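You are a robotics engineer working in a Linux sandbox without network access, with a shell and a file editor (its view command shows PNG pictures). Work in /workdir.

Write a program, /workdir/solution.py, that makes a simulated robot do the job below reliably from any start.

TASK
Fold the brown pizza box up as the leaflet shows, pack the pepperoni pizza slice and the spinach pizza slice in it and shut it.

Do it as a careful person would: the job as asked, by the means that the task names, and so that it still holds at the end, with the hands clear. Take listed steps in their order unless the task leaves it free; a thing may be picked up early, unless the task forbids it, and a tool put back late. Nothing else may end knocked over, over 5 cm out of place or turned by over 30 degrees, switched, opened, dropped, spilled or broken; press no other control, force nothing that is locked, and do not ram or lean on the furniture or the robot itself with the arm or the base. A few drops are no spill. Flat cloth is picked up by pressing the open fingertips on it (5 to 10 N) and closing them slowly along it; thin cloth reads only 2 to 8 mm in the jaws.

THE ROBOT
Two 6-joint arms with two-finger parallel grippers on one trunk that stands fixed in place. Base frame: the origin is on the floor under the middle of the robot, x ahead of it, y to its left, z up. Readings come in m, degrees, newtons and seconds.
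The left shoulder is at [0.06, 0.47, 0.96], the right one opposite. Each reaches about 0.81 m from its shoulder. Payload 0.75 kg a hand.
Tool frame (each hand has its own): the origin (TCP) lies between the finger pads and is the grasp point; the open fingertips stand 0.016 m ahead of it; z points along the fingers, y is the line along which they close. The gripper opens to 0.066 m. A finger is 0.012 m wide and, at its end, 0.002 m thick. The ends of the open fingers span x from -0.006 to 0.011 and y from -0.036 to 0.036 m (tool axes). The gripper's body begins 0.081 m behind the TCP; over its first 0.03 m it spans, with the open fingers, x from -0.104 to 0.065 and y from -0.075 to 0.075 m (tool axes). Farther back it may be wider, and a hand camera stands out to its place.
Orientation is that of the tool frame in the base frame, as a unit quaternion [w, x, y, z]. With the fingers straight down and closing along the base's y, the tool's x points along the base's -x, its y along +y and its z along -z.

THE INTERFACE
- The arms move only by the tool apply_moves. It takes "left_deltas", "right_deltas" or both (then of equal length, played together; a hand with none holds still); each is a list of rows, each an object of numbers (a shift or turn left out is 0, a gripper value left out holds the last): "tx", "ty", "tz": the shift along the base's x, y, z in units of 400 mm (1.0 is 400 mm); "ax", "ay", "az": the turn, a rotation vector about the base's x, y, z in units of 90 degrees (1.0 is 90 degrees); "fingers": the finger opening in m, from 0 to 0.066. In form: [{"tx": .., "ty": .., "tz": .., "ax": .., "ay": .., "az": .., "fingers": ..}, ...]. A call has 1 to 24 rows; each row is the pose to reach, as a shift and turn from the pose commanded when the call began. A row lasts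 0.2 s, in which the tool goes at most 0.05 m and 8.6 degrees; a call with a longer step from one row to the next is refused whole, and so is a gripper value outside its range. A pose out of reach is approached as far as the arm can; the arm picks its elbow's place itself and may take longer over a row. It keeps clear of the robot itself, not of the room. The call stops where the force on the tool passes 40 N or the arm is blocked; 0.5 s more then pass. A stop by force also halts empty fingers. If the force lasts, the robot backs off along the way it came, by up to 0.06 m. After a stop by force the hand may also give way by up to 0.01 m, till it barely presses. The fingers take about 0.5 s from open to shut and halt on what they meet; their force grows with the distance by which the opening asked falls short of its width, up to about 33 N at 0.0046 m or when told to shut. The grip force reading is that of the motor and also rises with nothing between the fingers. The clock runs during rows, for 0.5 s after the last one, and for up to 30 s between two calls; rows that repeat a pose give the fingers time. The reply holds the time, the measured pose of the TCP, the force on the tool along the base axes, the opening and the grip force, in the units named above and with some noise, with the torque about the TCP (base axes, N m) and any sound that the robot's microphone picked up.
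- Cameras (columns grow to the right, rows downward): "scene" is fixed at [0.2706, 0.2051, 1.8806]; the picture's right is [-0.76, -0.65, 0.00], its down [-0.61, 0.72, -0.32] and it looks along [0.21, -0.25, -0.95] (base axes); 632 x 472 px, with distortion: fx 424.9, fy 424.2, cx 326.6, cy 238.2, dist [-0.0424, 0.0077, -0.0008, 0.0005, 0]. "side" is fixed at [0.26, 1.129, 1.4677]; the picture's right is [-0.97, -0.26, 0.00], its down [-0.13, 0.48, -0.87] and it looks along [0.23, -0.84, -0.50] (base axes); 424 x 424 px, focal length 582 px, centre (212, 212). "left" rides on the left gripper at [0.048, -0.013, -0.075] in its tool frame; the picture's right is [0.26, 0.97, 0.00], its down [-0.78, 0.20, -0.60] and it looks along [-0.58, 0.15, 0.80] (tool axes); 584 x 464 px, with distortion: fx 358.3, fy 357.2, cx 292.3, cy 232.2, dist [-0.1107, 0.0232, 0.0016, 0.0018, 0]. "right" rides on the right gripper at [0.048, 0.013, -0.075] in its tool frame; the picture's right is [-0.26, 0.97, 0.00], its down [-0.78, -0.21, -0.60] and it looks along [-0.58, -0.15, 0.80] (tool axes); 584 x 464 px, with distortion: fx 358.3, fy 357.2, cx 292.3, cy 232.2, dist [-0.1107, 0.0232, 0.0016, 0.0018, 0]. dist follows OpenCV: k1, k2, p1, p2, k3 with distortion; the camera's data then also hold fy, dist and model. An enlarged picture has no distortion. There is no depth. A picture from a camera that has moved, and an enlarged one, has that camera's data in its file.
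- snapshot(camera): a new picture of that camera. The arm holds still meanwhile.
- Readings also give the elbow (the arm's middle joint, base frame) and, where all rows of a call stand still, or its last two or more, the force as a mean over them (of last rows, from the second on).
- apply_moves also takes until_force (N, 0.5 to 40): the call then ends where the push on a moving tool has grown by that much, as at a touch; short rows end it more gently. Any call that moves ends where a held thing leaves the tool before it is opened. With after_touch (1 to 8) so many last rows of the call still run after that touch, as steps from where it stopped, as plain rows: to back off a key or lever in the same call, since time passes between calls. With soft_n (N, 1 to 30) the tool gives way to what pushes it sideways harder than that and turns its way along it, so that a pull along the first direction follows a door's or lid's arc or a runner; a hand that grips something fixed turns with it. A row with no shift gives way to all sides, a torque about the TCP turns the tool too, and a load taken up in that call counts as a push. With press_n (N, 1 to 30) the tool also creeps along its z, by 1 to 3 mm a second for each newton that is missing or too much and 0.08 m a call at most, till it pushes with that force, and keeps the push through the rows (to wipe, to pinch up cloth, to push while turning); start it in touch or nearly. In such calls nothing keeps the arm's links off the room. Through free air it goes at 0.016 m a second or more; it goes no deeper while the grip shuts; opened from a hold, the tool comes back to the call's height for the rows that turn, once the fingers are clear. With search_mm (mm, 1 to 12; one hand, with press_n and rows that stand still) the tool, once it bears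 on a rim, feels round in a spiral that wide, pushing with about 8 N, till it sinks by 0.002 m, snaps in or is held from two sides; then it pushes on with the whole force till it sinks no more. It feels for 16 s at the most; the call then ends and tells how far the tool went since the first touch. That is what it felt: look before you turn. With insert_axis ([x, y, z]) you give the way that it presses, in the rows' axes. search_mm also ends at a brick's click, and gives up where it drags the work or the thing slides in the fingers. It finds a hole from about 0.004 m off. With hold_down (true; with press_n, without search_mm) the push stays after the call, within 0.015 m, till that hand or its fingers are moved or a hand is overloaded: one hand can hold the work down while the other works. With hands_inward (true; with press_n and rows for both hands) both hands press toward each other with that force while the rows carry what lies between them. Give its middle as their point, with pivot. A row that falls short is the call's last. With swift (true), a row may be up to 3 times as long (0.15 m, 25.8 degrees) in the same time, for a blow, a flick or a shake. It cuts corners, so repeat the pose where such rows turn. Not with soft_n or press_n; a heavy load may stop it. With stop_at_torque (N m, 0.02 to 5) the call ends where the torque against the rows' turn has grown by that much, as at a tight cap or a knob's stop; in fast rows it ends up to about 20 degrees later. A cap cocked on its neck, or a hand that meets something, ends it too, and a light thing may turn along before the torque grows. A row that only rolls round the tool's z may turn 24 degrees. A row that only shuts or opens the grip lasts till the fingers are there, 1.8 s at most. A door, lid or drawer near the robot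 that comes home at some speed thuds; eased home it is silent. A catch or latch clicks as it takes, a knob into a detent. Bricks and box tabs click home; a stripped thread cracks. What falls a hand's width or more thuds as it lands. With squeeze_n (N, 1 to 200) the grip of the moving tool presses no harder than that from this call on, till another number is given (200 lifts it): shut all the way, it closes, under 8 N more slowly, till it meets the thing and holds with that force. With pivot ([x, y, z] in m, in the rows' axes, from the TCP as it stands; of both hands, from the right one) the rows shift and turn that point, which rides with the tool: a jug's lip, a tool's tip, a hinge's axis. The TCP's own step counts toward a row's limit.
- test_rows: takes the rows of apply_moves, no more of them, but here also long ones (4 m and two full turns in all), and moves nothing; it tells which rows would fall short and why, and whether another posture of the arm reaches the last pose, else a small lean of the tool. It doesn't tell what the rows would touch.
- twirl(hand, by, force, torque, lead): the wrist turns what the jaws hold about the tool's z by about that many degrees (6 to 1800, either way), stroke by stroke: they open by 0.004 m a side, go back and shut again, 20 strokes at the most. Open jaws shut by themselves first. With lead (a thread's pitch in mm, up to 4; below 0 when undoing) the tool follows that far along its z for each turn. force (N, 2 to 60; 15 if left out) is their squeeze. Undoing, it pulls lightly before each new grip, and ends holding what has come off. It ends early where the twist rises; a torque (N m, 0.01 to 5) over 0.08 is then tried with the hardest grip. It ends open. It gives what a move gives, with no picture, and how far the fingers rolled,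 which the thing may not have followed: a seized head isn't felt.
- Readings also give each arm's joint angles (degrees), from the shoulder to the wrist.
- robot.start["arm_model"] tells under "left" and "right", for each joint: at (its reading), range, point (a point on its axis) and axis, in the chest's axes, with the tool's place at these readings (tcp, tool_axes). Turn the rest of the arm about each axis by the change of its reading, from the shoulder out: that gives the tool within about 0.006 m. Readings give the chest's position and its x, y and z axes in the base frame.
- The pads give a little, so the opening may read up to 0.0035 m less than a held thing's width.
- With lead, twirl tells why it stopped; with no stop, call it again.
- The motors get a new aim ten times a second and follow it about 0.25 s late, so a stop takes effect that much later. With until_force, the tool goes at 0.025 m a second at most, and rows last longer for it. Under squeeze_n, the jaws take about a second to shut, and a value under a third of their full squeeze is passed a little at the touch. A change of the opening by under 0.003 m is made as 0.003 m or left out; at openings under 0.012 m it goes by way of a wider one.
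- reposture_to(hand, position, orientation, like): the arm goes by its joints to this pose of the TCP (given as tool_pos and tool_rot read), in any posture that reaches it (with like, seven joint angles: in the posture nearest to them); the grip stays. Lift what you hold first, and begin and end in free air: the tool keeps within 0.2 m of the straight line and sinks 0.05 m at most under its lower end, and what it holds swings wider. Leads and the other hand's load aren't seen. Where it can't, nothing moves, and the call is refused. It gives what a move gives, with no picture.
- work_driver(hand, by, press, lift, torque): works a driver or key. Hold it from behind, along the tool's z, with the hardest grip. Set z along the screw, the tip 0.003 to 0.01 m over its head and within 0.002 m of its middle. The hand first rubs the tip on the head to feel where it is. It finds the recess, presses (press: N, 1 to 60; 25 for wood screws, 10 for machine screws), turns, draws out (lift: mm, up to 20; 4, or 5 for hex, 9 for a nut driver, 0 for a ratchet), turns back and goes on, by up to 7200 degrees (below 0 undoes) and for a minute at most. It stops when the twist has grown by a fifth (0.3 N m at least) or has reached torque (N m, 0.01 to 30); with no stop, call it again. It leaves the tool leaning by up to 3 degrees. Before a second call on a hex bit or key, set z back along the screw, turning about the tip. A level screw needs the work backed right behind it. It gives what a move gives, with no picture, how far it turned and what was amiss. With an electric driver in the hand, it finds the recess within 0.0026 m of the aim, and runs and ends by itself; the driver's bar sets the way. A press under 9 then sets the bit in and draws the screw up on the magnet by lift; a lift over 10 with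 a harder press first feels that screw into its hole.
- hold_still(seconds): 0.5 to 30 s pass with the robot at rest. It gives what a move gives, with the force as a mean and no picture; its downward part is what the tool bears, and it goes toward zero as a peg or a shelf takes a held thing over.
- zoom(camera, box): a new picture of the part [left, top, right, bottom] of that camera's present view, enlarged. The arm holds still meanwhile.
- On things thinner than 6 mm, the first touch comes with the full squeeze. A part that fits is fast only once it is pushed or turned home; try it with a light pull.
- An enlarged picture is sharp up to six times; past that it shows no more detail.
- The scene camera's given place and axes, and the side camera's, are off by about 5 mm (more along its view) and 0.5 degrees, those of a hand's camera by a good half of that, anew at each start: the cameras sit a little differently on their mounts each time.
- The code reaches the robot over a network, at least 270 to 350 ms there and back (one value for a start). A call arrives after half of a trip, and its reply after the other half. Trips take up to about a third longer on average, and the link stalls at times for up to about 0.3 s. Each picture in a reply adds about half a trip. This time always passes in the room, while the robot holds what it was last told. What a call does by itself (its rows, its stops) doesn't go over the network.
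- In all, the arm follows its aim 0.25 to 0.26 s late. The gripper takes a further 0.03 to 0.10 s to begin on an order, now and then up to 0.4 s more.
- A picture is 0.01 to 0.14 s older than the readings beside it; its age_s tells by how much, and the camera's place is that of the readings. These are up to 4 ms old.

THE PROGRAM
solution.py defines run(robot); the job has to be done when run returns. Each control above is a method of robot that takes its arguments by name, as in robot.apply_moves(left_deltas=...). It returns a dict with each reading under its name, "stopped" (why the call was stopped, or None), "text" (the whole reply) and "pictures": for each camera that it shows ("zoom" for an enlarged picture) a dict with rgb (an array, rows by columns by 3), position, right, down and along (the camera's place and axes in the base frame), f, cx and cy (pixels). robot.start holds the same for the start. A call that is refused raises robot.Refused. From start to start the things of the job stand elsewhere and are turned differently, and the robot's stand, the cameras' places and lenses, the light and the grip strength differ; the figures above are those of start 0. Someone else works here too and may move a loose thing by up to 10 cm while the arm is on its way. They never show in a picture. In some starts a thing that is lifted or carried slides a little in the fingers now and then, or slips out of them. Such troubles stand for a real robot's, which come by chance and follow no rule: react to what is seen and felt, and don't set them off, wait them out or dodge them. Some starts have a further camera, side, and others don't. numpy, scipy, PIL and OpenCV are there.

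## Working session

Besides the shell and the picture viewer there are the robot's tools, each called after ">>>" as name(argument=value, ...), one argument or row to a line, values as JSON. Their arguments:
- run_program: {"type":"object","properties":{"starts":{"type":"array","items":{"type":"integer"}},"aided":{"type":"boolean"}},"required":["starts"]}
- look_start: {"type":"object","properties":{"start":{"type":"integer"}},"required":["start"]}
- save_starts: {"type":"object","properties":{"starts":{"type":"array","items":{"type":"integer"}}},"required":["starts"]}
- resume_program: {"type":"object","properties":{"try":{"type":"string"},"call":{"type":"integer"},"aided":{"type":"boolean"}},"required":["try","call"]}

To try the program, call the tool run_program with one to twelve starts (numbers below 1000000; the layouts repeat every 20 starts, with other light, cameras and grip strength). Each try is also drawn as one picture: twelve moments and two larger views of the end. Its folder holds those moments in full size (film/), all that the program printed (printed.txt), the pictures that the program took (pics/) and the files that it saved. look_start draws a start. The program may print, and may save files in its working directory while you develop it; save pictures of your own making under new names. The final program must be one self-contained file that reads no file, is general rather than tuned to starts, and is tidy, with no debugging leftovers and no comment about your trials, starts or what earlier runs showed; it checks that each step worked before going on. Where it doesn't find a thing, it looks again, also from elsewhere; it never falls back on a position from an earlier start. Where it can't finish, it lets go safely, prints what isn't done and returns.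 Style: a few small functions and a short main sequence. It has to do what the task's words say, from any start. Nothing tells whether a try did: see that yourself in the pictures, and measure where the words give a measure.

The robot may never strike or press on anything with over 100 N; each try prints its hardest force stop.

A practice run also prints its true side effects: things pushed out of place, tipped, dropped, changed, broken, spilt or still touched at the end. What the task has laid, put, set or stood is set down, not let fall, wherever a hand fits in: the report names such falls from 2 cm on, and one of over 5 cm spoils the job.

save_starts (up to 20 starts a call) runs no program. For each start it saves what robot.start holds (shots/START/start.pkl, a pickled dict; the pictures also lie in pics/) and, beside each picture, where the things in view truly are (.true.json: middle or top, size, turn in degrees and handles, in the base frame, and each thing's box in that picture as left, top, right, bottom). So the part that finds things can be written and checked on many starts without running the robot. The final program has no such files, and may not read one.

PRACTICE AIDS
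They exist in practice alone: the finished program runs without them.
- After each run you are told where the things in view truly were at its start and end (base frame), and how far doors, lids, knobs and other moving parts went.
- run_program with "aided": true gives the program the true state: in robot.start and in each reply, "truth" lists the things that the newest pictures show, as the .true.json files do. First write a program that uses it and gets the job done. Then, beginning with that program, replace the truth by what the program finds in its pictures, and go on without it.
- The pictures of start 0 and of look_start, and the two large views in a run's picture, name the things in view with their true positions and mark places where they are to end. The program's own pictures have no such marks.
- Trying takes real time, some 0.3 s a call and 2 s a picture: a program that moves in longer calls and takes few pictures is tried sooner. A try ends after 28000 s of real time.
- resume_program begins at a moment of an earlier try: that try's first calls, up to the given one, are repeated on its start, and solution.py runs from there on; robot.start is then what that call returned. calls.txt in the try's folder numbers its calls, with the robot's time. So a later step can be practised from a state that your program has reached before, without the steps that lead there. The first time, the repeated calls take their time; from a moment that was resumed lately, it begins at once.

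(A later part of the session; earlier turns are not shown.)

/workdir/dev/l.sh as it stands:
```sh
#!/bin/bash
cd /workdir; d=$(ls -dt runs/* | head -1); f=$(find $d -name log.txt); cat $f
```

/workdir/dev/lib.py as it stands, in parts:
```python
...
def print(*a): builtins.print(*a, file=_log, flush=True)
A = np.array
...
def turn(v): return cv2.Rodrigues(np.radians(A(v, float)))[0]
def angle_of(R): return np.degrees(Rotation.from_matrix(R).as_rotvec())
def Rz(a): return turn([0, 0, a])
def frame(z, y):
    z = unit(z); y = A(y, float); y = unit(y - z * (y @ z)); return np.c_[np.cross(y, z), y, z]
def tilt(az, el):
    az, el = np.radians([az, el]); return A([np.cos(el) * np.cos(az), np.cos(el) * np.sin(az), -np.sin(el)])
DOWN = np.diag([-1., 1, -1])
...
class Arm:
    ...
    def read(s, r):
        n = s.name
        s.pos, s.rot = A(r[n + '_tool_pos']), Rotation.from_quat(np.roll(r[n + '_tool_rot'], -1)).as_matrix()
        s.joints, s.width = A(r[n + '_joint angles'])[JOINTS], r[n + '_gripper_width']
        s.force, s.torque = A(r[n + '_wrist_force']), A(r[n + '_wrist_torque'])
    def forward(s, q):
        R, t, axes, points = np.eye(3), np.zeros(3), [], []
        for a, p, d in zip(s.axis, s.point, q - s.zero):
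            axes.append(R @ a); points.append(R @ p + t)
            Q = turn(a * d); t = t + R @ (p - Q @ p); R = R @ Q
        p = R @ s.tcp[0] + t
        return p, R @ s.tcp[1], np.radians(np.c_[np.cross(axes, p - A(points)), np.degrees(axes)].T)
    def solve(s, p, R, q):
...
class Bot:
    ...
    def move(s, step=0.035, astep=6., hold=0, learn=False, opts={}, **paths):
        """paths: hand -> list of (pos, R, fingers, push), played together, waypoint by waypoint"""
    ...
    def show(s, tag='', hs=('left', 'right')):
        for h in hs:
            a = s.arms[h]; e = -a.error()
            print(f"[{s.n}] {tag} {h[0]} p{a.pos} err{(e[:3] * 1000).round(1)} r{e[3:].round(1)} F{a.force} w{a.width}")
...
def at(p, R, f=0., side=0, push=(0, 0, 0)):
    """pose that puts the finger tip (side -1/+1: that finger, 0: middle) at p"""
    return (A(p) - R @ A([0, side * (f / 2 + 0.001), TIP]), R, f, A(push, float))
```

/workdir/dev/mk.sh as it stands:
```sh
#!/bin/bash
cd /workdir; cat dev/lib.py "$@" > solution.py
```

View /workdir/pics/m.png

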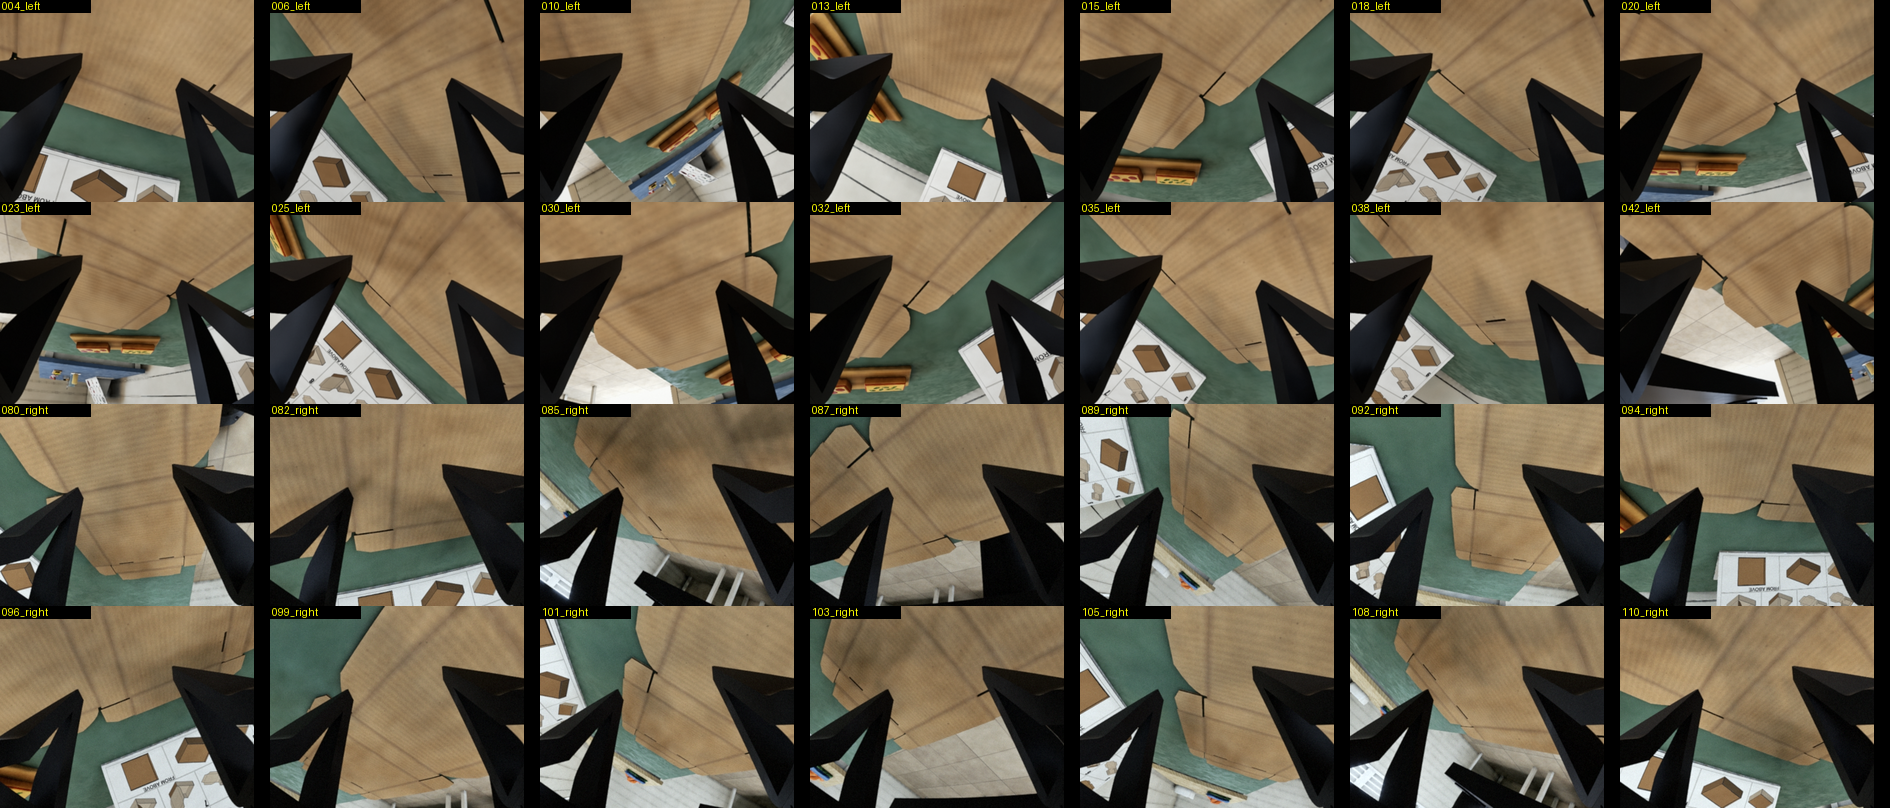

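```bash
cd /workdir; cat > dev/box.py <<'E'

# ---- box model (mm in the flat blank; X across, Y toward the front wall)
def both(half): return half + [(-x, y) for x, y in half[::-1]]
PANELS = {
    'base': (None, None, both([(91.5, -96.7), (91.5, 96.5)])),
    'front wall': ('base', (0, 96.5, 1, 0), both([(92.9, 96.5), (92.9, 144.6)])),
    'wall top': ('front wall', (0, 144.6, 1, 0), both([(88.5, 144.6), (88.5, 151.4)])),
    'inner wall': ('wall top', (0, 151.4, 1, 0), both([(88.5, 151.4), (85.1, 196.7), (67.7, 196.7), (65.3, 199.7), (35, 199.7), (32.7, 196.7)])),
    'back wall': ('base', (0, -96.7, -1, 0), both([(91.5, -144.8), (91.5, -96.7)])),
    'lid': ('back wall', (0, -144.8, -1, 0), both([(87.3, -327.5), (87.3, -144.8)])),
    'lid flap': ('lid', (0, -327.5, -1, 0), both([(69.8, -367.3), (81.6, -327.5)])),
}
for side, k in (('left', 1), ('right', -1)):
    for name, parent, (x, y, ax, ay), outline in (
            ('side', 'base', (91.5, 0, 0, -1), [(91.5, -93.4), (139.6, -93.4), (139.6, 93.4), (91.5, 93.4)]),
            ('front ear', side + ' side', (0, 93.4, 1, 0), [(95.1, 93.4), (137.4, 93.4), (137.4, 132.6), (127.4, 152.3), (95.1, 152.3)]),
            ('back ear', side + ' side', (0, -93.4, -1, 0), [(95.1, -148.7), (127.2, -148.7), (137.3, -129.3), (137.3, -93.4), (95.1, -93.4)]),
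            ('lid wing', 'lid', (87.3, 0, 0, -1), [(87.3, -321.7), (126.6, -305.7), (126.6, -195.5), (119, -180), (110.7, -167), (96.7, -154.4), (87.3, -151.5)])):
        PANELS[f'{side} {name}'] = (parent, (k * x, y, ax, k * ay), [(k * u, v) for u, v in outline][::k])
HALF = 0.0015

def placed(folds):
    """panel -> (R, t): flat blank coordinates (mid-plane at z = 0) to box coordinates"""
    out = {'base': (np.eye(3), A([0, 0, HALF]))}
    for name, (parent, hinge, _) in PANELS.items():
        if parent:
            R, t = out[parent]; p = A([hinge[0], hinge[1], 0]) / 1000
            Q = turn(A([hinge[2], hinge[3], 0]) * folds.get(name, 0.))
            out[name] = R @ Q, t + R @ (p - Q @ p)
    return out
OUTLINE = {n: A(v[2], float) / 1000 for n, v in PANELS.items()}
def inside(name, xy):
    poly = OUTLINE[name]; a, b = poly[:, None], np.roll(poly, -1, 0)[:, None]
    with np.errstate(all='ignore'):
        cross = ((a[..., 1] > xy[:, 1]) != (b[..., 1] > xy[:, 1])) & (xy[:, 0] < a[..., 0] + (xy[:, 1] - a[..., 1]) * (b[..., 0] - a[..., 0]) / (b[..., 1] - a[..., 1]))
    return cross.sum(0) % 2 == 1
def rim(name, gap=.004):
    poly = OUTLINE[name]; pts, out = [], []
    for a, b in zip(poly, np.roll(poly, -1, 0)):
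        L = np.linalg.norm(b - a); n = int(L / gap)
        if n > 1:
            pts += [a + (b - a) * (i + .5) / n for i in range(n)]; out += [A([b[1] - a[1], a[0] - b[0]]) / L] * n
    pts, out = A(pts), A(out)
    free = ~np.any([inside(m, pts + .001 * out) for m in PANELS], 0)
    return np.c_[pts, np.zeros(len(pts))][free], np.c_[out, np.zeros(len(pts))][free]
RIM = {n: rim(n) for n in PANELS}

class View:
    def __init__(s, pic):
        s.R = Rotation.from_matrix(np.c_[pic['right'], pic['down'], pic['along']]).as_matrix(); s.p = A(pic['position'], float)
        s.K = A([[pic['f'], 0, pic['cx'] - .5], [0, pic.get('fy', pic['f']), pic['cy'] - .5], [0, 0, 1.]])
        s.rgb = np.ascontiguousarray(pic['rgb'])
        if pic.get('dist') is not None: s.rgb = cv2.undistort(s.rgb, s.K, A(pic['dist'], float))
    def project(s, P, R=None, p=None):
        d = (P - (s.p if p is None else p)) @ (s.R if R is None else R)
        return d[..., :2] / np.maximum(d[..., 2:], 1e-3) * s.K[[0, 1], [0, 1]] + s.K[:2, 2]
E
cat > dev/off.py <<'E'
import os,sys,glob
_d=os.getcwd(); os.chdir('/tmp')
exec(open('/workdir/dev/lib.py').read()); exec(open('/workdir/dev/box.py').read())
os.chdir(_d); print=builtins.print
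def load(f):
    f=f[:-4] if f.endswith('.png') else f
    pic=json.load(open(f+'.json')); pic['rgb']=cv2.imread(f+'.png')[...,::-1]; return pic
def mont(ims,cols,w,name='/workdir/pics/m.png'):
    h=w*3//4; W=np.zeros((h*-(-len(ims)//cols),w*cols,3),'u1')
    for i,m in enumerate(ims):
        k=min(w/m.shape[1],h/m.shape[0]); m=cv2.resize(m,None,fx=k,fy=k,interpolation=cv2.INTER_AREA if k<1 else cv2.INTER_CUBIC)[:h,:w]
        W[h*(i//cols):h*(i//cols)+m.shape[0],w*(i%cols):w*(i%cols)+m.shape[1]]=m
    cv2.imwrite(name,W[...,::-1])
E
cat > dev/an4.py <<'E'
exec(open('/workdir/dev/off.py').read())
from scipy.optimize import least_squares
from scipy.ndimage import map_coordinates, gaussian_filter
P0=np.vstack([RIM[n][0] for n in RIM])+[0,0,.003]; N0=np.vstack([RIM[n][1] for n in RIM])
def fitflat(v,c,B,pivot):
    im=gaussian_filter(v.rgb.astype(float),(.8,.8,0)); r,g,b=im[...,0],im[...,1],im[...,2]
    S=2*r-g-.5*b; green=(g>1.12*r)&(g>25); brown=(r>1.08*g)&(r>70)
    P=c+P0@B.T; N=N0@B.T; x=np.zeros(6)
    def pose(x):
        Q=turn(x[3:]); return Q@v.R,pivot+Q@(v.p-pivot)+x[:3]/1000
    for rng in (45,35,25,18,12,8,5,4,3):
        R,p=pose(x); u=v.project(P,R,p); t=v.project(P+.001*np.cross([0,0,1],N),R,p)-u; n=np.c_[t[:,1],-t[:,0]]; n/=np.linalg.norm(n,axis=1)[:,None]+1e-9
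        n*=np.sign(((v.project(P+.001*N,R,p)-u)*n).sum(1))[:,None]
        ok=((P-p)@R[:,2]>.03)&(u>3).all(1)&(u<[580,460]).all(1)
        d=np.arange(-rng-8,rng+8.1,.5); L=u[:,None]+d[:,None]*n[:,None]
        get=lambda I,o=1: map_coordinates(I.astype(float),[L[...,1],L[...,0]],order=o)
        s=get(S); G=(np.roll(s,2,1)-np.roll(s,-2,1))*(np.roll(get(brown,0),6,1))*np.maximum(np.roll(get(green,0),-8,1),np.roll(get(green,0),-15,1)); G[:,:16]=0; G[:,-16:]=0
        k=(G*np.exp(-(d/rng)**2/2)).argmax(1); ok&=G[np.arange(len(k)),k]>25
        tg=u+d[k][:,None]*n
        f=lambda x: np.r_[((v.project(P[ok],*pose(x))-tg[ok])*n[ok]).sum(1),x[:3]/8*rng/4,x[3:]/4*rng/4]
        sol=least_squares(f,x,loss='cauchy',f_scale=rng/4); x=sol.x
    sd=np.sqrt(np.diag(np.linalg.inv(sol.jac.T@sol.jac)))
    o=v.rgb.copy()
    for q,k in zip(v.project(P,*pose(x)),ok):
        if abs(q).max()<2000: cv2.circle(o,tuple(q.round().astype(int).tolist()),2,(255,0,0) if k else (0,0,255),-1)
    return x,sd,ok.sum(),np.median(abs(sol.fun[:-6])),o
if __name__=='__main__':
  ims=[]
  for run in ['007_start19','007_start39']:
    for h,sg in (('left',1),('right',-1)):
      for f in sorted(glob.glob(f'runs/{run}/pics/*_{h}.png'))[1:]:
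        v=View(load(f)); M=np.c_[[.26*sg,.97,0],[-.78,.2*sg,-.6],[-.58,.15*sg,.8]]; Rt=v.R@Rotation.from_matrix(M).as_matrix().T; tcp=v.p-Rt@A([.048,-.013*sg,-.075])
        x,sd,n,res,o=fitflat(v,A([.475,.14,.74]),Rz(-2),tcp); ims.append(o)
        if sd[:3].max()<2 and n>40: print(f[9:16],f[-13:-4],tcp.round(2),'z',Rt[:,2].round(1),'d',x[:3].round(1),'r',x[3:].round(1),'| tool d',(Rt.T@x[:3]).round(1),'r',(Rt.T@x[3:]).round(1),'sd',sd[:3].max().round(1),n,res.round(2))
  mont(ims[:28],7,270)
E
python3 dev/an4.py
```

```text
start19 /010_left [ 0.42 -0.04  0.8 ] z [ 0.5 -0.3 -0.8] d [-1.7 -2.8  0.5] r [-0.2  0.2  1. ] | tool d [-3.2 -0.6 -0.4] r [-0.   0.4 -1. ] sd 1.3 108 0.01
start19 /023_left [0.44 0.09 0.84] z [ 0.2 -0.3 -0.9] d [-3.  -0.8  0.9] r [0.7 0.8 0.8] | tool d [-0.6 -3.  -1. ] r [ 0.3  1.  -0.9] sd 0.8 122 0.02
start19 /025_left [0.43 0.05 0.82] z [ 0.4 -0.5 -0.8] d [-2.4 -0.9  0.5] r [-0.1  0.3  0.5] | tool d [ 2.4 -0.7 -0.9] r [-0.2  0.  -0.6] sd 1.9 113 0.01
start19 /030_left [0.48 0.03 0.8 ] z [ 0.1 -0.2 -1. ] d [-4.6  1.   2. ] r [1.4 0.2 1.9] | tool d [-2.4 -3.7 -2.5] r [ 0.9  1.3 -1.8] sd 1.2 87 0.03
start19 080_right [ 0.45 -0.07  0.85] z [ 0.   0.1 -1. ] d [-3.6 -2.5  2.7] r [-2.2 -1.   4.2] | tool d [ 2.3  3.4 -3.1] r [ 0.6  2.2 -4.4] sd 0.7 155 0.03
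start19 085_right [0.51 0.06 0.8 ] z [ 0.2  0.6 -0.8] d [-4.  -0.2  0.1] r [-3.  -2.7  4. ] | tool d [-3.4  1.9 -0.9] r [-2.   0.7 -5.3] sd 1.9 89 0.04
start19 087_right [ 0.51 -0.1   0.85] z [ 0.   0.2 -1. ] d [-0.1 -1.6  2.1] r [-2.7 -1.4  3.9] | tool d [ 0.5  1.1 -2.4] r [-2.   1.7 -4.2] sd 1.5 51 0.09
start19 089_right [ 0.45 -0.05  0.86] z [ 0.5  0.4 -0.8] d [-4.2  1.2  2.9] r [-3.7 -2.1  3.6] | tool d [-3.3  1.  -4. ] r [-0.2  1.1 -5.4] sd 1.7 158 0.0
start19 092_right [ 0.55 -0.13  0.88] z [ 0.1  0.2 -1. ] d [-5.1 -3.5  4.5] r [-3.3 -1.   3.9] | tool d [ 1.3  4.8 -5.9] r [-0.5  2.7 -4.4] sd 1.8 186 0.02
start19 099_right [ 0.55 -0.12  0.8 ] z [ 0.1  0.3 -1. ] d [-2.4 -1.6  2.2] r [-3.  -1.2  4.3] | tool d [-0.9  2.1 -2.9] r [-1.8  1.6 -4.8] sd 1.3 92 0.05
start19 101_right [ 0.53 -0.09  0.82] z [ 0.4  0.4 -0.8] d [-7.8 -0.8  2.3] r [-3.4 -1.6  4.4] | tool d [-3.9  5.2 -5. ] r [-1.4  1.  -5.5] sd 1.3 152 0.02
start19 105_right [ 0.54 -0.1   0.81] z [ 0.3  0.4 -0.9] d [-7.8 -1.4  2.1] r [-3.4 -1.3  4.3] | tool d [-1.1  6.6 -4.8] r [-0.9  1.6 -5.3] sd 1.2 181 0.03
start39 /010_left [ 0.42 -0.04  0.81] z [ 0.5 -0.3 -0.8] d [ 1.2 -1.6 -1.7] r [-0.5  0.3  1.5] | tool d [-0.9  0.1  2.5] r [-0.1  0.5 -1.5] sd 1.4 108 0.03
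start39 /023_left [0.43 0.09 0.84] z [ 0.2 -0.4 -0.9] d [-0.1 -1.3 -3.4] r [0.7 1.1 1.2] | tool d [ 0.1 -0.7  3.5] r [ 0.4  1.  -1.4] sd 0.7 117 0.01
start39 /025_left [0.43 0.05 0.82] z [ 0.4 -0.5 -0.8] d [-2.  -1.5 -1.6] r [-0.2  1.2  0.7] | tool d [ 2.7 -0.1  1.3] r [-0.4  0.6 -1.2] sd 1.8 110 0.01
start39 /029_left [0.48 0.04 0.8 ] z [ 0.1 -0.2 -1. ] d [-2.9  1.9 -1.4] r [1.2 0.1 2.5] | tool d [-0.4 -3.6  0.8] r [ 0.6  1.3 -2.4] sd 1.2 69 0.02
start39 078_right [ 0.45 -0.07  0.85] z [ 0.   0.2 -1. ] d [-2.3  1.2 -0.4] r [-2.1 -1.4  3.9] | tool d [-0.9  2.4  0.5] r [ 1.   2.  -4.1] sd 0.6 148 0.01
start39 087_right [ 0.46 -0.06  0.86] z [ 0.5  0.4 -0.8] d [-3.1  6.3  0.7] r [-3.2 -2.3  3.5] | tool d [-7.   0.   0.2] r [ 0.2  0.7 -5.2] sd 2.0 154 0.01
start39 090_right [ 0.54 -0.13  0.88] z [ 0.1  0.2 -1. ] d [-4.5  0.8  1.6] r [-3.  -1.3  3.6] | tool d [-2.1  3.9 -2.1] r [-0.1  2.4 -4.1] sd 1.8 184 0.01
start39 099_right [ 0.53 -0.09  0.82] z [ 0.4  0.4 -0.8] d [-8.3  4.1  0.3] r [-3.  -1.7  4.2] | tool d [-7.8  4.8 -1.5] r [-1.   0.7 -5.3] sd 1.5 135 0.02
start39 103_right [ 0.54 -0.1   0.82] z [ 0.3  0.4 -0.9] d [-7.6  2.7  0.8] r [-3.1 -1.6  4. ] | tool d [-4.5  6.3 -2.2] r [-0.4  1.5 -5.1] sd 1.4 144 0.01
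numpy/_core/fromnumeric.py:3860: RuntimeWarning: Mean of empty slice.
  return _methods._mean(a, axis=axis, dtype=dtype,
numpy/_core/_methods.py:144: RuntimeWarning: invalid value encountered in scalar divide
  ret = ret.dtype.type(ret / rcount)
```

View /workdir/pics/m.png

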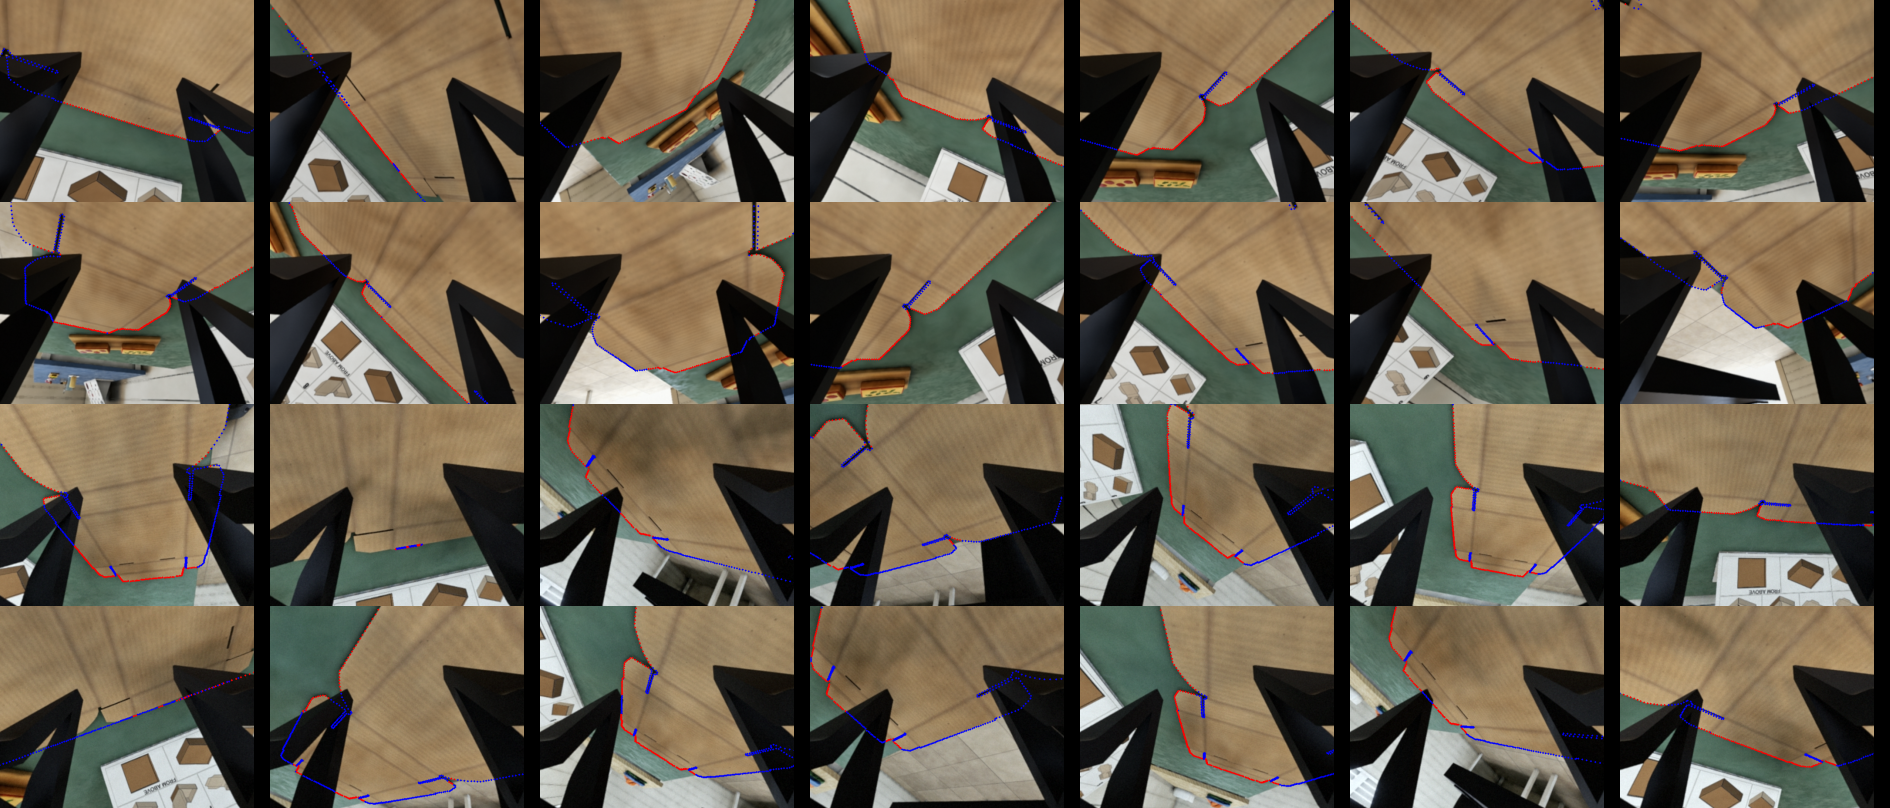

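```bash
cd /workdir
sed -i 's/^STIFF = .*/STIFF = A([100., 450, 450, 50, 50, 20])/' dev/lib.py
cat > dev/e6.py <<'E'
def run(robot):
    b=Bot(robot); con=[]
    for h,sg in (('left',1),('right',-1)):
        o='left' if h=='right' else 'right'; arm=b.arms[h]
        for p,az,el in (([.5,.4,.74],0,85),([.62,.35,.74],-20,55),([.45,.42,.74],-80,55)) if sg>0 else (([.45,-.47,.74],0,80),([.45,.1,.743],55,50)):
            R=frame(tilt(az,el),Rz(az)@A([0,1,0])); p=A(p)
            b.move(**{h:[(arm.goal[0]*[1,1,0]+[0,0,.92],),at(p+[0,0,.15],R),at(p+[0,0,.03],R)]},learn=True)
            b.move(**{h:at(p+[0,0,.015],R)},step=.005,learn=True); b.show('free',[h])
            b.move(**{h:at(p,R,push=[0,0,-5])},step=.005)
            for F in ([0,0,-15],[6,0,-15],[-6,0,-15],[0,0,-15],[0,6,-15],[0,-6,-15],[0,0,-15],[0,0,-22],[0,0,-5]):
                b.move(**{h:at(p,R,push=F)},hold=3); b.show(str(F),[h])
                con.append((h,arm.cmd,arm.bias,arm.pos,arm.rot,arm.joints,arm.force,arm.torque,arm.forward(arm.joints)[2]))
            b.move(**{h:at(p+[0,0,.15],R)},learn=True)
        pickle.dump(con,open('rec.pkl','wb'))
        if sg>0: b.move(left=([.3,.45,1.],DOWN))
E
dev/mk.sh dev/e6.py
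```

```text
(no output)
```

>>> run_program(
  starts=[19],
  aided=true,
)

```text
start 19: the program ran to its end; ended at 146 s after 66 calls; force stops 7, the hardest at 47 N; side effects: none; picture: runs/008_start19/film.png
truly, at the start (base frame, m): brown pizza box middle [0.475, 0.14, 0.741], turned 178.0 degrees; pepperoni pizza slice middle [0.524, -0.323, 0.763], turned -61.0 degrees; brown pizza box inside top [0.475, 0.138, 0.743], turned 178.0 degrees; spinach pizza slice middle [0.645, -0.263, 0.763], turned -68.0 degrees; brown pizza box right side middle [0.359, 0.143, 0.741], turned to 0.0 degrees (shut 90.0, open 0.0); brown pizza box right back ear middle [0.356, 0.023, 0.741], turned to 0.0 degrees (shut 90.0, open 0.0); brown pizza box right front ear middle [0.363, 0.266, 0.741], turned to -0.0 degrees (shut 90.0, open 0.0); brown pizza box back wall middle [0.471, 0.019, 0.741], turned to -0.0 degrees (shut 90.0, open 0.0); brown pizza box right lid wing middle [0.362, -0.096, 0.741], turned to 0.0 degrees (shut 90.0, open 0.0); brown pizza box front wall middle [0.479, 0.261, 0.741], turned to -0.0 degrees (shut 90.0, open 0.0); brown pizza box wall top middle [0.479, 0.288, 0.741], turned to -0.0 degrees (shut 90.0, open 0.0); brown pizza box lid middle [0.468, -0.096, 0.741], turned to 0.0 degrees (shut 90.0, open 0.0); brown pizza box inner wall middle [0.48, 0.315, 0.741], turned to 0.0 degrees (shut 90.0, open 0.0)
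truly, at the end (base frame, m): brown pizza box middle [0.475, 0.14, 0.741], turned 178.0 degrees; pepperoni pizza slice middle [0.524, -0.323, 0.763], turned -61.0 degrees; brown pizza box inside top [0.475, 0.138, 0.743], turned 178.0 degrees; spinach pizza slice middle [0.645, -0.263, 0.763], turned -68.0 degrees; brown pizza box back wall middle [0.472, 0.019, 0.742], turned to 0.0 degrees (shut 90.0, open 0.0); brown pizza box right side middle [0.36, 0.143, 0.742], turned to 0.1 degrees (shut 90.0, open 0.0); brown pizza box right back ear middle [0.357, 0.023, 0.742], turned to 0.1 degrees (shut 90.0, open 0.0); brown pizza box left side middle [0.591, 0.136, 0.742], turned to 0.0 degrees (shut 90.0, open 0.0); brown pizza box front wall middle [0.479, 0.26, 0.742], turned to 0.0 degrees (shut 90.0, open 0.0); brown pizza box left back ear middle [0.588, 0.016, 0.742], turned to 0.0 degrees (shut 90.0, open 0.0); brown pizza box right front ear middle [0.363, 0.265, 0.742], turned to -0.0 degrees (shut 90.0, open 0.0); brown pizza box wall top middle [0.48, 0.288, 0.742], turned to -0.0 degrees (shut 90.0, open 0.0); brown pizza box lid middle [0.469, -0.097, 0.742], turned to -0.0 degrees (shut 90.0, open 0.0); brown pizza box right lid wing middle [0.363, -0.097, 0.742], turned to 0.0 degrees (shut 90.0, open 0.0); brown pizza box inner wall middle [0.48, 0.315, 0.742], turned to -0.0 degrees (shut 90.0, open 0.0); brown pizza box left front ear middle [0.594, 0.259, 0.742], turned to -0.0 degrees (shut 90.0, open 0.0)
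truly, parts that move: brown pizza box right side turns from 90 (shut) to 0 (open) degrees: 0 at the start, 0 to 0.1 on the way, 0.1 at the end; brown pizza box right back ear turns from 90 (shut) to 0 (open) degrees: 0 at the start, 0 to 0.1 on the way, 0.1 at the end; brown pizza box right front ear turns from 90 (shut) to 0 (open) degrees: -0 at the start, -0 to -0 on the way, -0 at the end; brown pizza box back wall turns from 90 (shut) to 0 (open) degrees: -0 at the start, -0 to 0.1 on the way, 0 at the end; brown pizza box right lid wing turns from 90 (shut) to 0 (open) degrees: 0 at the start, 0 to 0 on the way, 0 at the end; brown pizza box front wall turns from 90 (shut) to 0 (open) degrees: -0 at the start, -0 to -0 on the way, 0 at the end; brown pizza box wall top turns from 90 (shut) to 0 (open) degrees: -0 at the start, -0 to -0 on the way, -0 at the end; brown pizza box lid turns from 90 (shut) to 0 (open) degrees: 0 at the start, -0.1 to 0 on the way, -0 at the end
```

```bash
cd /workdir; dev/l.sh | sed 's/p\[[^]]*\]//; s/w0.*//' | cut -c1-400 | awk 'NR<=10 || NR>40'; cat > dev/an5.py <<'E'
exec(open('/workdir/dev/off.py').read())
con=pickle.load(open(sorted(glob.glob('runs/008*/rec.pkl'))[-1],'rb'))
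E=[];T=[]
for h,cmd,bias,pos,rot,q,F,Tq,J in con:
    e=np.r_[cmd[0]-pos,angle_of(cmd[1]@rot.T)]-bias
    E.append(np.linalg.solve(J,e)); T.append(np.degrees(J[:3].T@F)+J[3:].T@Tq)
E=A(E).reshape(-1,9,6);T=A(T).reshape(-1,9,6)
for e,t in zip(E,T):
    e=np.radians(e-e.mean(0)); t=t-t.mean(0); print((-(e*t).sum(0)/(e*e).sum(0)).round(0), A([np.corrcoef(e[:,j],t[:,j])[0,1] for j in range(6)]).round(2))
E
python3 dev/an5.py
```

```text
[2] free l  err[-4.6  4.3 -3.6] r[0.2 0.5 0.1] F[-7.5  1.2  4.3] 
[4] [0, 0, -15] l  err[-0.  -0.7  0.7] r[ 0.2  0.3 -0.2] F[-10.4   2.6  17. ] 
[5] [6, 0, -15] l  err[ 0.2 -0.7  0.5] r[ 0.2  0.2 -0.2] F[-9.8  1.8 23.1] 
[6] [-6, 0, -15] l  err[-0.1 -0.8  0.8] r[0.2 0.6 0. ] F[ 0.8  2.5 13.8] 
[7] [0, 0, -15] l  err[ 0.1 -0.7  0.6] r[0.3 0.6 0. ] F[-7.7  2.3 16.3] 
[8] [0, 6, -15] l  err[ 0.1 -0.7  0.6] r[0.5 0.5 0. ] F[ 0.2 -4.3 17.5] 
[9] [0, -6, -15] l  err[-0.  -0.8  0.7] r[0.2 0.5 0. ] F[-2.5  6.  16.9] 
[10] [0, 0, -15] l  err[ 0.1 -0.7  0.6] r[ 0.2  0.4 -0.1] F[-5.8  1.9 16.6] 
[11] [0, 0, -22] l  err[ 0.1 -0.7  0.6] r[ 0.2  0.5 -0.1] F[-8.4  1.8 19.9] 
[12] [0, 0, -5] l  err[ 0.1 -0.7  0.7] r[ 0.1  0.4 -0.1] F[-4.2  1.9 13.1] 
TEXT 37 ['stops so far: 7, the hardest at 47 N', 'stopped in row 8 (left hand): the force on the tool passed its limit at 40 N (the readings are from after the stop); the commanded pose is now the measured one']
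STOP 37 stopped in row 8 (left hand): the force on the tool passed its limit at 40 N (the readings are from after the stop); the commanded pose is now the measured one
[37] [0, 0, -22] l  err[-0. -0. -0.] r[-0. -0. -0.] F[-0.2  0.4  3.4] 
TEXT 38 ['stops so far: 7, the hardest at 47 N']
[38] [0, 0, -5] l  err[6.  2.6 5.1] r[ 0.3 -2.2  1.4] F[-15.9   2.   26.8] 
TEXT 39 ['stops so far: 7, the hardest at 47 N']
TEXT 40 ['stops so far: 7, the hardest at 47 N']
TEXT 41 ['stops so far: 7, the hardest at 47 N']
TEXT 42 ['stops so far: 7, the hardest at 47 N']
[42] free r  err[-4.2  0.2 -2.6] r[-0.5  0.9  0.2] F[-6.8  0.3  3.8] 
TEXT 43 ['stops so far: 7, the hardest at 47 N']
TEXT 44 ['stops so far: 7, the hardest at 47 N']
[44] [0, 0, -15] r  err[ 0.4 -0.4  2.5] r[ 0.2 -0.3 -0.2] F[-10.5  -0.2  22.2] 
TEXT 45 ['stops so far: 7, the hardest at 47 N']
[45] [6, 0, -15] r  err[ 0.6 -0.5  2.2] r[ 0.2 -0.6 -0.2] F[-13.4  -0.4  30.7] 
TEXT 46 ['stops so far: 7, the hardest at 47 N']
[46] [-6, 0, -15] r  err[ 0.4 -0.3  2.6] r[ 0.2  0.1 -0.2] F[ 0.4  0.6 17.5] 
TEXT 47 ['stops so far: 7, the hardest at 47 N']
[47] [0, 0, -15] r  err[ 0.6 -0.4  2.4] r[ 0.5  0.  -0.2] F[-6.2  0.5 23.6] 
TEXT 48 ['stops so far: 7, the hardest at 47 N']
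[48] [0, 6, -15] r  err[ 0.6 -0.4  2.5] r[ 0.5  0.  -0.1] F[-7.7 -4.3 23.2] 
TEXT 49 ['stops so far: 7, the hardest at 47 N']
[49] [0, -6, -15] r  err[ 0.5 -0.2  2.3] r[ 0.1  0.  -0.2] F[-4.7  3.9 21.1] 
TEXT 50 ['stops so far: 7, the hardest at 47 N']
[50] [0, 0, -15] r  err[ 0.6 -0.4  2.3] r[ 0.4 -0.1 -0.2] F[-6.6  0.  26.9] 
TEXT 51 ['stops so far: 7, the hardest at 47 N']
[51] [0, 0, -22] r  err[ 0.5 -0.3  2.4] r[ 0.2  0.1 -0.2] F[-8.   0.7 22.7] 
TEXT 52 ['stops so far: 7, the hardest at 47 N']
[52] [0, 0, -5] r  err[ 0.6 -0.3  2.4] r[ 0.2  0.  -0.2] F[-8.1  0.9 19.7] 
TEXT 53 ['stops so far: 7, the hardest at 47 N']
TEXT 54 ['stops so far: 7, the hardest at 47 N']
TEXT 55 ['stops so far: 7, the hardest at 47 N']
[55] free r  err[-1.7  1.4 -2.6] r[0.1 0.  0.4] F[ -7.3 -10.8   4.9] 
TEXT 56 ['stops so far: 7, the hardest at 47 N']
TEXT 57 ['stops so far: 7, the hardest at 47 N']
[57] [0, 0, -15] r  err[0.2 1.9 6.3] r[ 0.1 -0.2 -0.1] F[-6.  -8.  17.1] 
TEXT 58 ['stops so far: 7, the hardest at 47 N']
[58] [6, 0, -15] r  err[0.6 2.2 6.4] r[-0.2 -0.  -0.2] F[-9.7 -9.5 17. ] 
TEXT 59 ['stops so far: 7, the hardest at 47 N']
[59] [-6, 0, -15] r  err[0.5 2.2 6.1] r[-0.4  0.  -0.1] F[ 5.7  2.  16.4] 
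TEXT 60 ['stops so far: 7, the hardest at 47 N']
[60] [0, 0, -15] r  err[0.6 2.2 6.3] r[-0.2  0.1 -0. ] F[ 1.4  3.  16.7] 
TEXT 61 ['stops so far: 7, the hardest at 47 N']
[61] [0, 6, -15] r  err[0.5 2.3 6.2] r[-0.1 -0.4 -0.3] F[ 1.  -4.3 16.7] 
TEXT 62 ['stops so far: 7, the hardest at 47 N']
[62] [0, -6, -15] r  err[-0.1  1.4  6.6] r[-0.6  0.2 -0.2] F[-3.8 -2.2 16.5] 
TEXT 63 ['stops so far: 7, the hardest at 47 N']
[63] [0, 0, -15] r  err[0.1 1.5 6.3] r[-0.5  0.1 -0.3] F[-0.7 -0.3 18.2] 
TEXT 64 ['stops so far: 7, the hardest at 47 N']
[64] [0, 0, -22] r  err[0.1 1.4 6.3] r[-0.5  0.3 -0.3] F[-3.7 -5.7 21.3] 
TEXT 65 ['stops so far: 7, the hardest at 47 N']
[65] [0, 0, -5] r  err[1.5 2.8 6.7] r[ 0.3 -0.5 -0.1] F[-0.1  0.6  9.7] 
TEXT 66 ['stops so far: 7, the hardest at 47 N']
[ 77. 125. 148.  61.  65.  12.] [-0.98 -0.54 -0.55 -0.92 -0.72 -0.51]
[ 73. 197. 185.   1.  71.   1.] [-0.97 -0.88 -0.64 -0.2  -0.91 -0.53]
[  7. 231. 130.  -6.  65.   3.] [-0.11 -0.98 -0.44  0.38 -0.87 -0.37]
[ 58.  88. 177.   0.  71.  10.] [-0.96 -0.37 -0.83 -0.   -0.8  -0.83]
[ 68. 251. 155.  15.  26.   2.] [-0.95 -0.84 -0.71 -0.64 -0.3  -0.2 ]
```

```bash
cd /workdir; dev/l.sh | grep -v -e "^TEXT" -e "^STOP" | sed 's/w0.*//' | cut -c1-400 | awk 'NR>10 && NR<=30'; dev/l.sh | grep -e MISS -e TEXT | grep -v "stops so far" | head
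```

```text
[15] free l p[0.6107 0.3538 0.766 ] err[-0.7  0.7 -2.1] r[-0.1  0.2  0.2] F[-8.2  0.9  5. ] 
[17] [0, 0, -15] l p[0.6133 0.3544 0.7593] err[1.9 1.3 6.2] r[-0.3 -0.3 -0.3] F[-11.3   4.7  22.9] 
[18] [6, 0, -15] l p[0.6143 0.3543 0.7593] err[2.9 1.2 6.2] r[-0.4 -0.7 -0. ] F[-15.    3.5  22.1] 
[19] [-6, 0, -15] l p[0.614  0.3545 0.7594] err[2.6 1.4 6.3] r[-0.5 -0.3 -0.5] F[-0.9  2.2 18. ] 
[20] [0, 0, -15] l p[0.6141 0.3543 0.7594] err[2.7 1.2 6.3] r[-0.2 -0.2 -0.2] F[-8.3  3.4 18.7] 
[21] [0, 6, -15] l p[0.6143 0.3545 0.7593] err[2.9 1.4 6.2] r[-0.3 -0.3 -0.3] F[-10.1  -1.1  21. ] 
[22] [0, -6, -15] l p[0.6142 0.3542 0.7593] err[2.8 1.1 6.2] r[-0.2 -0.2 -0.1] F[-12.3   7.7  22.4] 
[23] [0, 0, -15] l p[0.6143 0.3544 0.7593] err[2.9 1.3 6.2] r[-0.5 -0.3 -0.5] F[-10.    2.9  22.9] 
[24] [0, 0, -22] l p[0.6144 0.3545 0.7592] err[3.  1.4 6.1] r[-0.6 -0.1 -0.5] F[-16.4   4.2  26. ] 
[25] [0, 0, -5] l p[0.6144 0.3542 0.7594] err[3.  1.1 6.3] r[-0.4 -0.2 -0. ] F[-15.4   3.9  19.4] 
[28] free l p[0.4496 0.4296 0.7675] err[ 1.2  0.6 -0.6] r[-0.1 -0.3  0.1] F[-1.  -0.3  4.5] 
[30] [0, 0, -15] l p[0.4477 0.4301 0.7582] err[-0.7  1.1  5.1] r[-0.3  0.   0.1] F[-16.2   2.3  33.9] 
[31] [6, 0, -15] l p[0.4464 0.4302 0.759 ] err[-0. -0. -0.] r[-0. -0. -0.] F[-2.6 -0.4  0.5] 
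[32] [-6, 0, -15] l p[0.4468 0.4302 0.7586] err[-0. -0. -0.] r[-0. -0. -0.] F[-2.7  0.5  1.9] 
[33] [0, 0, -15] l p[0.4475 0.4304 0.7587] err[-0. -0. -0.] r[-0. -0. -0.] F[-2.4  0.3  2.1] 
[34] [0, 6, -15] l p[0.4484 0.4303 0.7586] err[-0. -0. -0.] r[-0. -0. -0.] F[-2.9  0.5  2.5] 
[35] [0, -6, -15] l p[0.4506 0.4307 0.7586] err[-0. -0. -0.] r[-0. -0. -0.] F[2.3 1.9 3.3] 
[36] [0, 0, -15] l p[0.4503 0.4306 0.7586] err[-0. -0. -0.] r[-0. -0. -0.] F[-1.5  0.3  2.6] 
[37] [0, 0, -22] l p[0.4525 0.4309 0.7585] err[-0. -0. -0.] r[-0. -0. -0.] F[-0.2  0.4  3.4] 
[38] [0, 0, -5] l p[0.4544 0.4316 0.7582] err[6.  2.6 5.1] r[ 0.3 -2.2  1.4] F[-15.9   2.   26.8] 
```

```bash
cd /workdir; sed -i 's/^STIFF = .*/STIFF = A([72., 220, 170, 60, 65, 12])/; s/if not l.startswith((\x27t:\x27,/if not l.startswith((\x27t:\x27, \x27stops so far\x27,/' dev/lib.py
cat > dev/an6.py <<'E'
exec(open('/workdir/dev/off.py').read())
ims=[];tips=[]
for s in range(20):
    st=pickle.load(open(f'shots/{s}/start.pkl','rb')); v=View(st['pictures']['scene'])
    X,Y=np.meshgrid(np.arange(1.05,.1,-.003),np.arange(.75,-.6,-.003),indexing='ij')
    u=v.project(np.stack([X,Y,.74+0*X],-1)).astype('f'); o=cv2.remap(v.rgb,u[...,0],u[...,1],1)
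    for x in (.35,.7): o[int((1.05-x)/.003)]=(255,0,0)
    for y in (0,-.15): o[:,int((.75-y)/.003)]=(255,0,0)
    ims.append(o)
    for h in ('left','right'):
        pic=st['pictures'][h]; v=View(pic); R=Rotation.from_quat(np.roll(st[h+'_tool_rot'],-1)).as_matrix(); p=A(st[h+'_tool_pos'])
        if s<4 or s==19:
            print(s,h,R.T@(v.p-p),R.T@v.R[:,2],pic['f'],pic['rgb'].shape)
            o=v.rgb.copy()
            for q in v.project(p+A([[x,y,z] for x in(-.006,.006) for y in (-.033,.033) for z in (.016,)])@R.T): cv2.circle(o,tuple(q.round().astype(int).tolist()),2,(255,0,0),-1)
            tips.append(o[80:280,100:500])
mont(ims,5,380); mont(tips,4,440,'pics/n.png')
E
python3 dev/an6.py
```

```text
0 left [ 0.0484 -0.0126 -0.0749] [-0.577   0.1528  0.8023] 358.3 (464, 584, 3)
0 right [ 0.0481  0.0133 -0.0741] [-0.5751 -0.1537  0.8035] 358.3 (464, 584, 3)
1 left [ 0.0482 -0.0128 -0.0748] [-0.5775  0.1547  0.8016] 358.3 (464, 584, 3)
1 right [ 0.0477  0.0126 -0.0745] [-0.5775 -0.1519  0.8022] 358.3 (464, 584, 3)
2 left [ 0.0485 -0.0129 -0.0752] [-0.5753  0.1518  0.8038] 358.3 (464, 584, 3)
2 right [ 0.0483  0.0129 -0.0742] [-0.5754 -0.1537  0.8033] 358.3 (464, 584, 3)
3 left [ 0.0483 -0.0123 -0.075 ] [-0.5774  0.1527  0.802 ] 358.3 (464, 584, 3)
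3 right [ 0.0476  0.0128 -0.074 ] [-0.5763 -0.1524  0.8029] 358.3 (464, 584, 3)
19 left [ 0.0484 -0.0126 -0.0752] [-0.5758  0.1549  0.8028] 358.3 (464, 584, 3)
19 right [ 0.048   0.0122 -0.0737] [-0.5747 -0.1503  0.8044] 358.3 (464, 584, 3)
```

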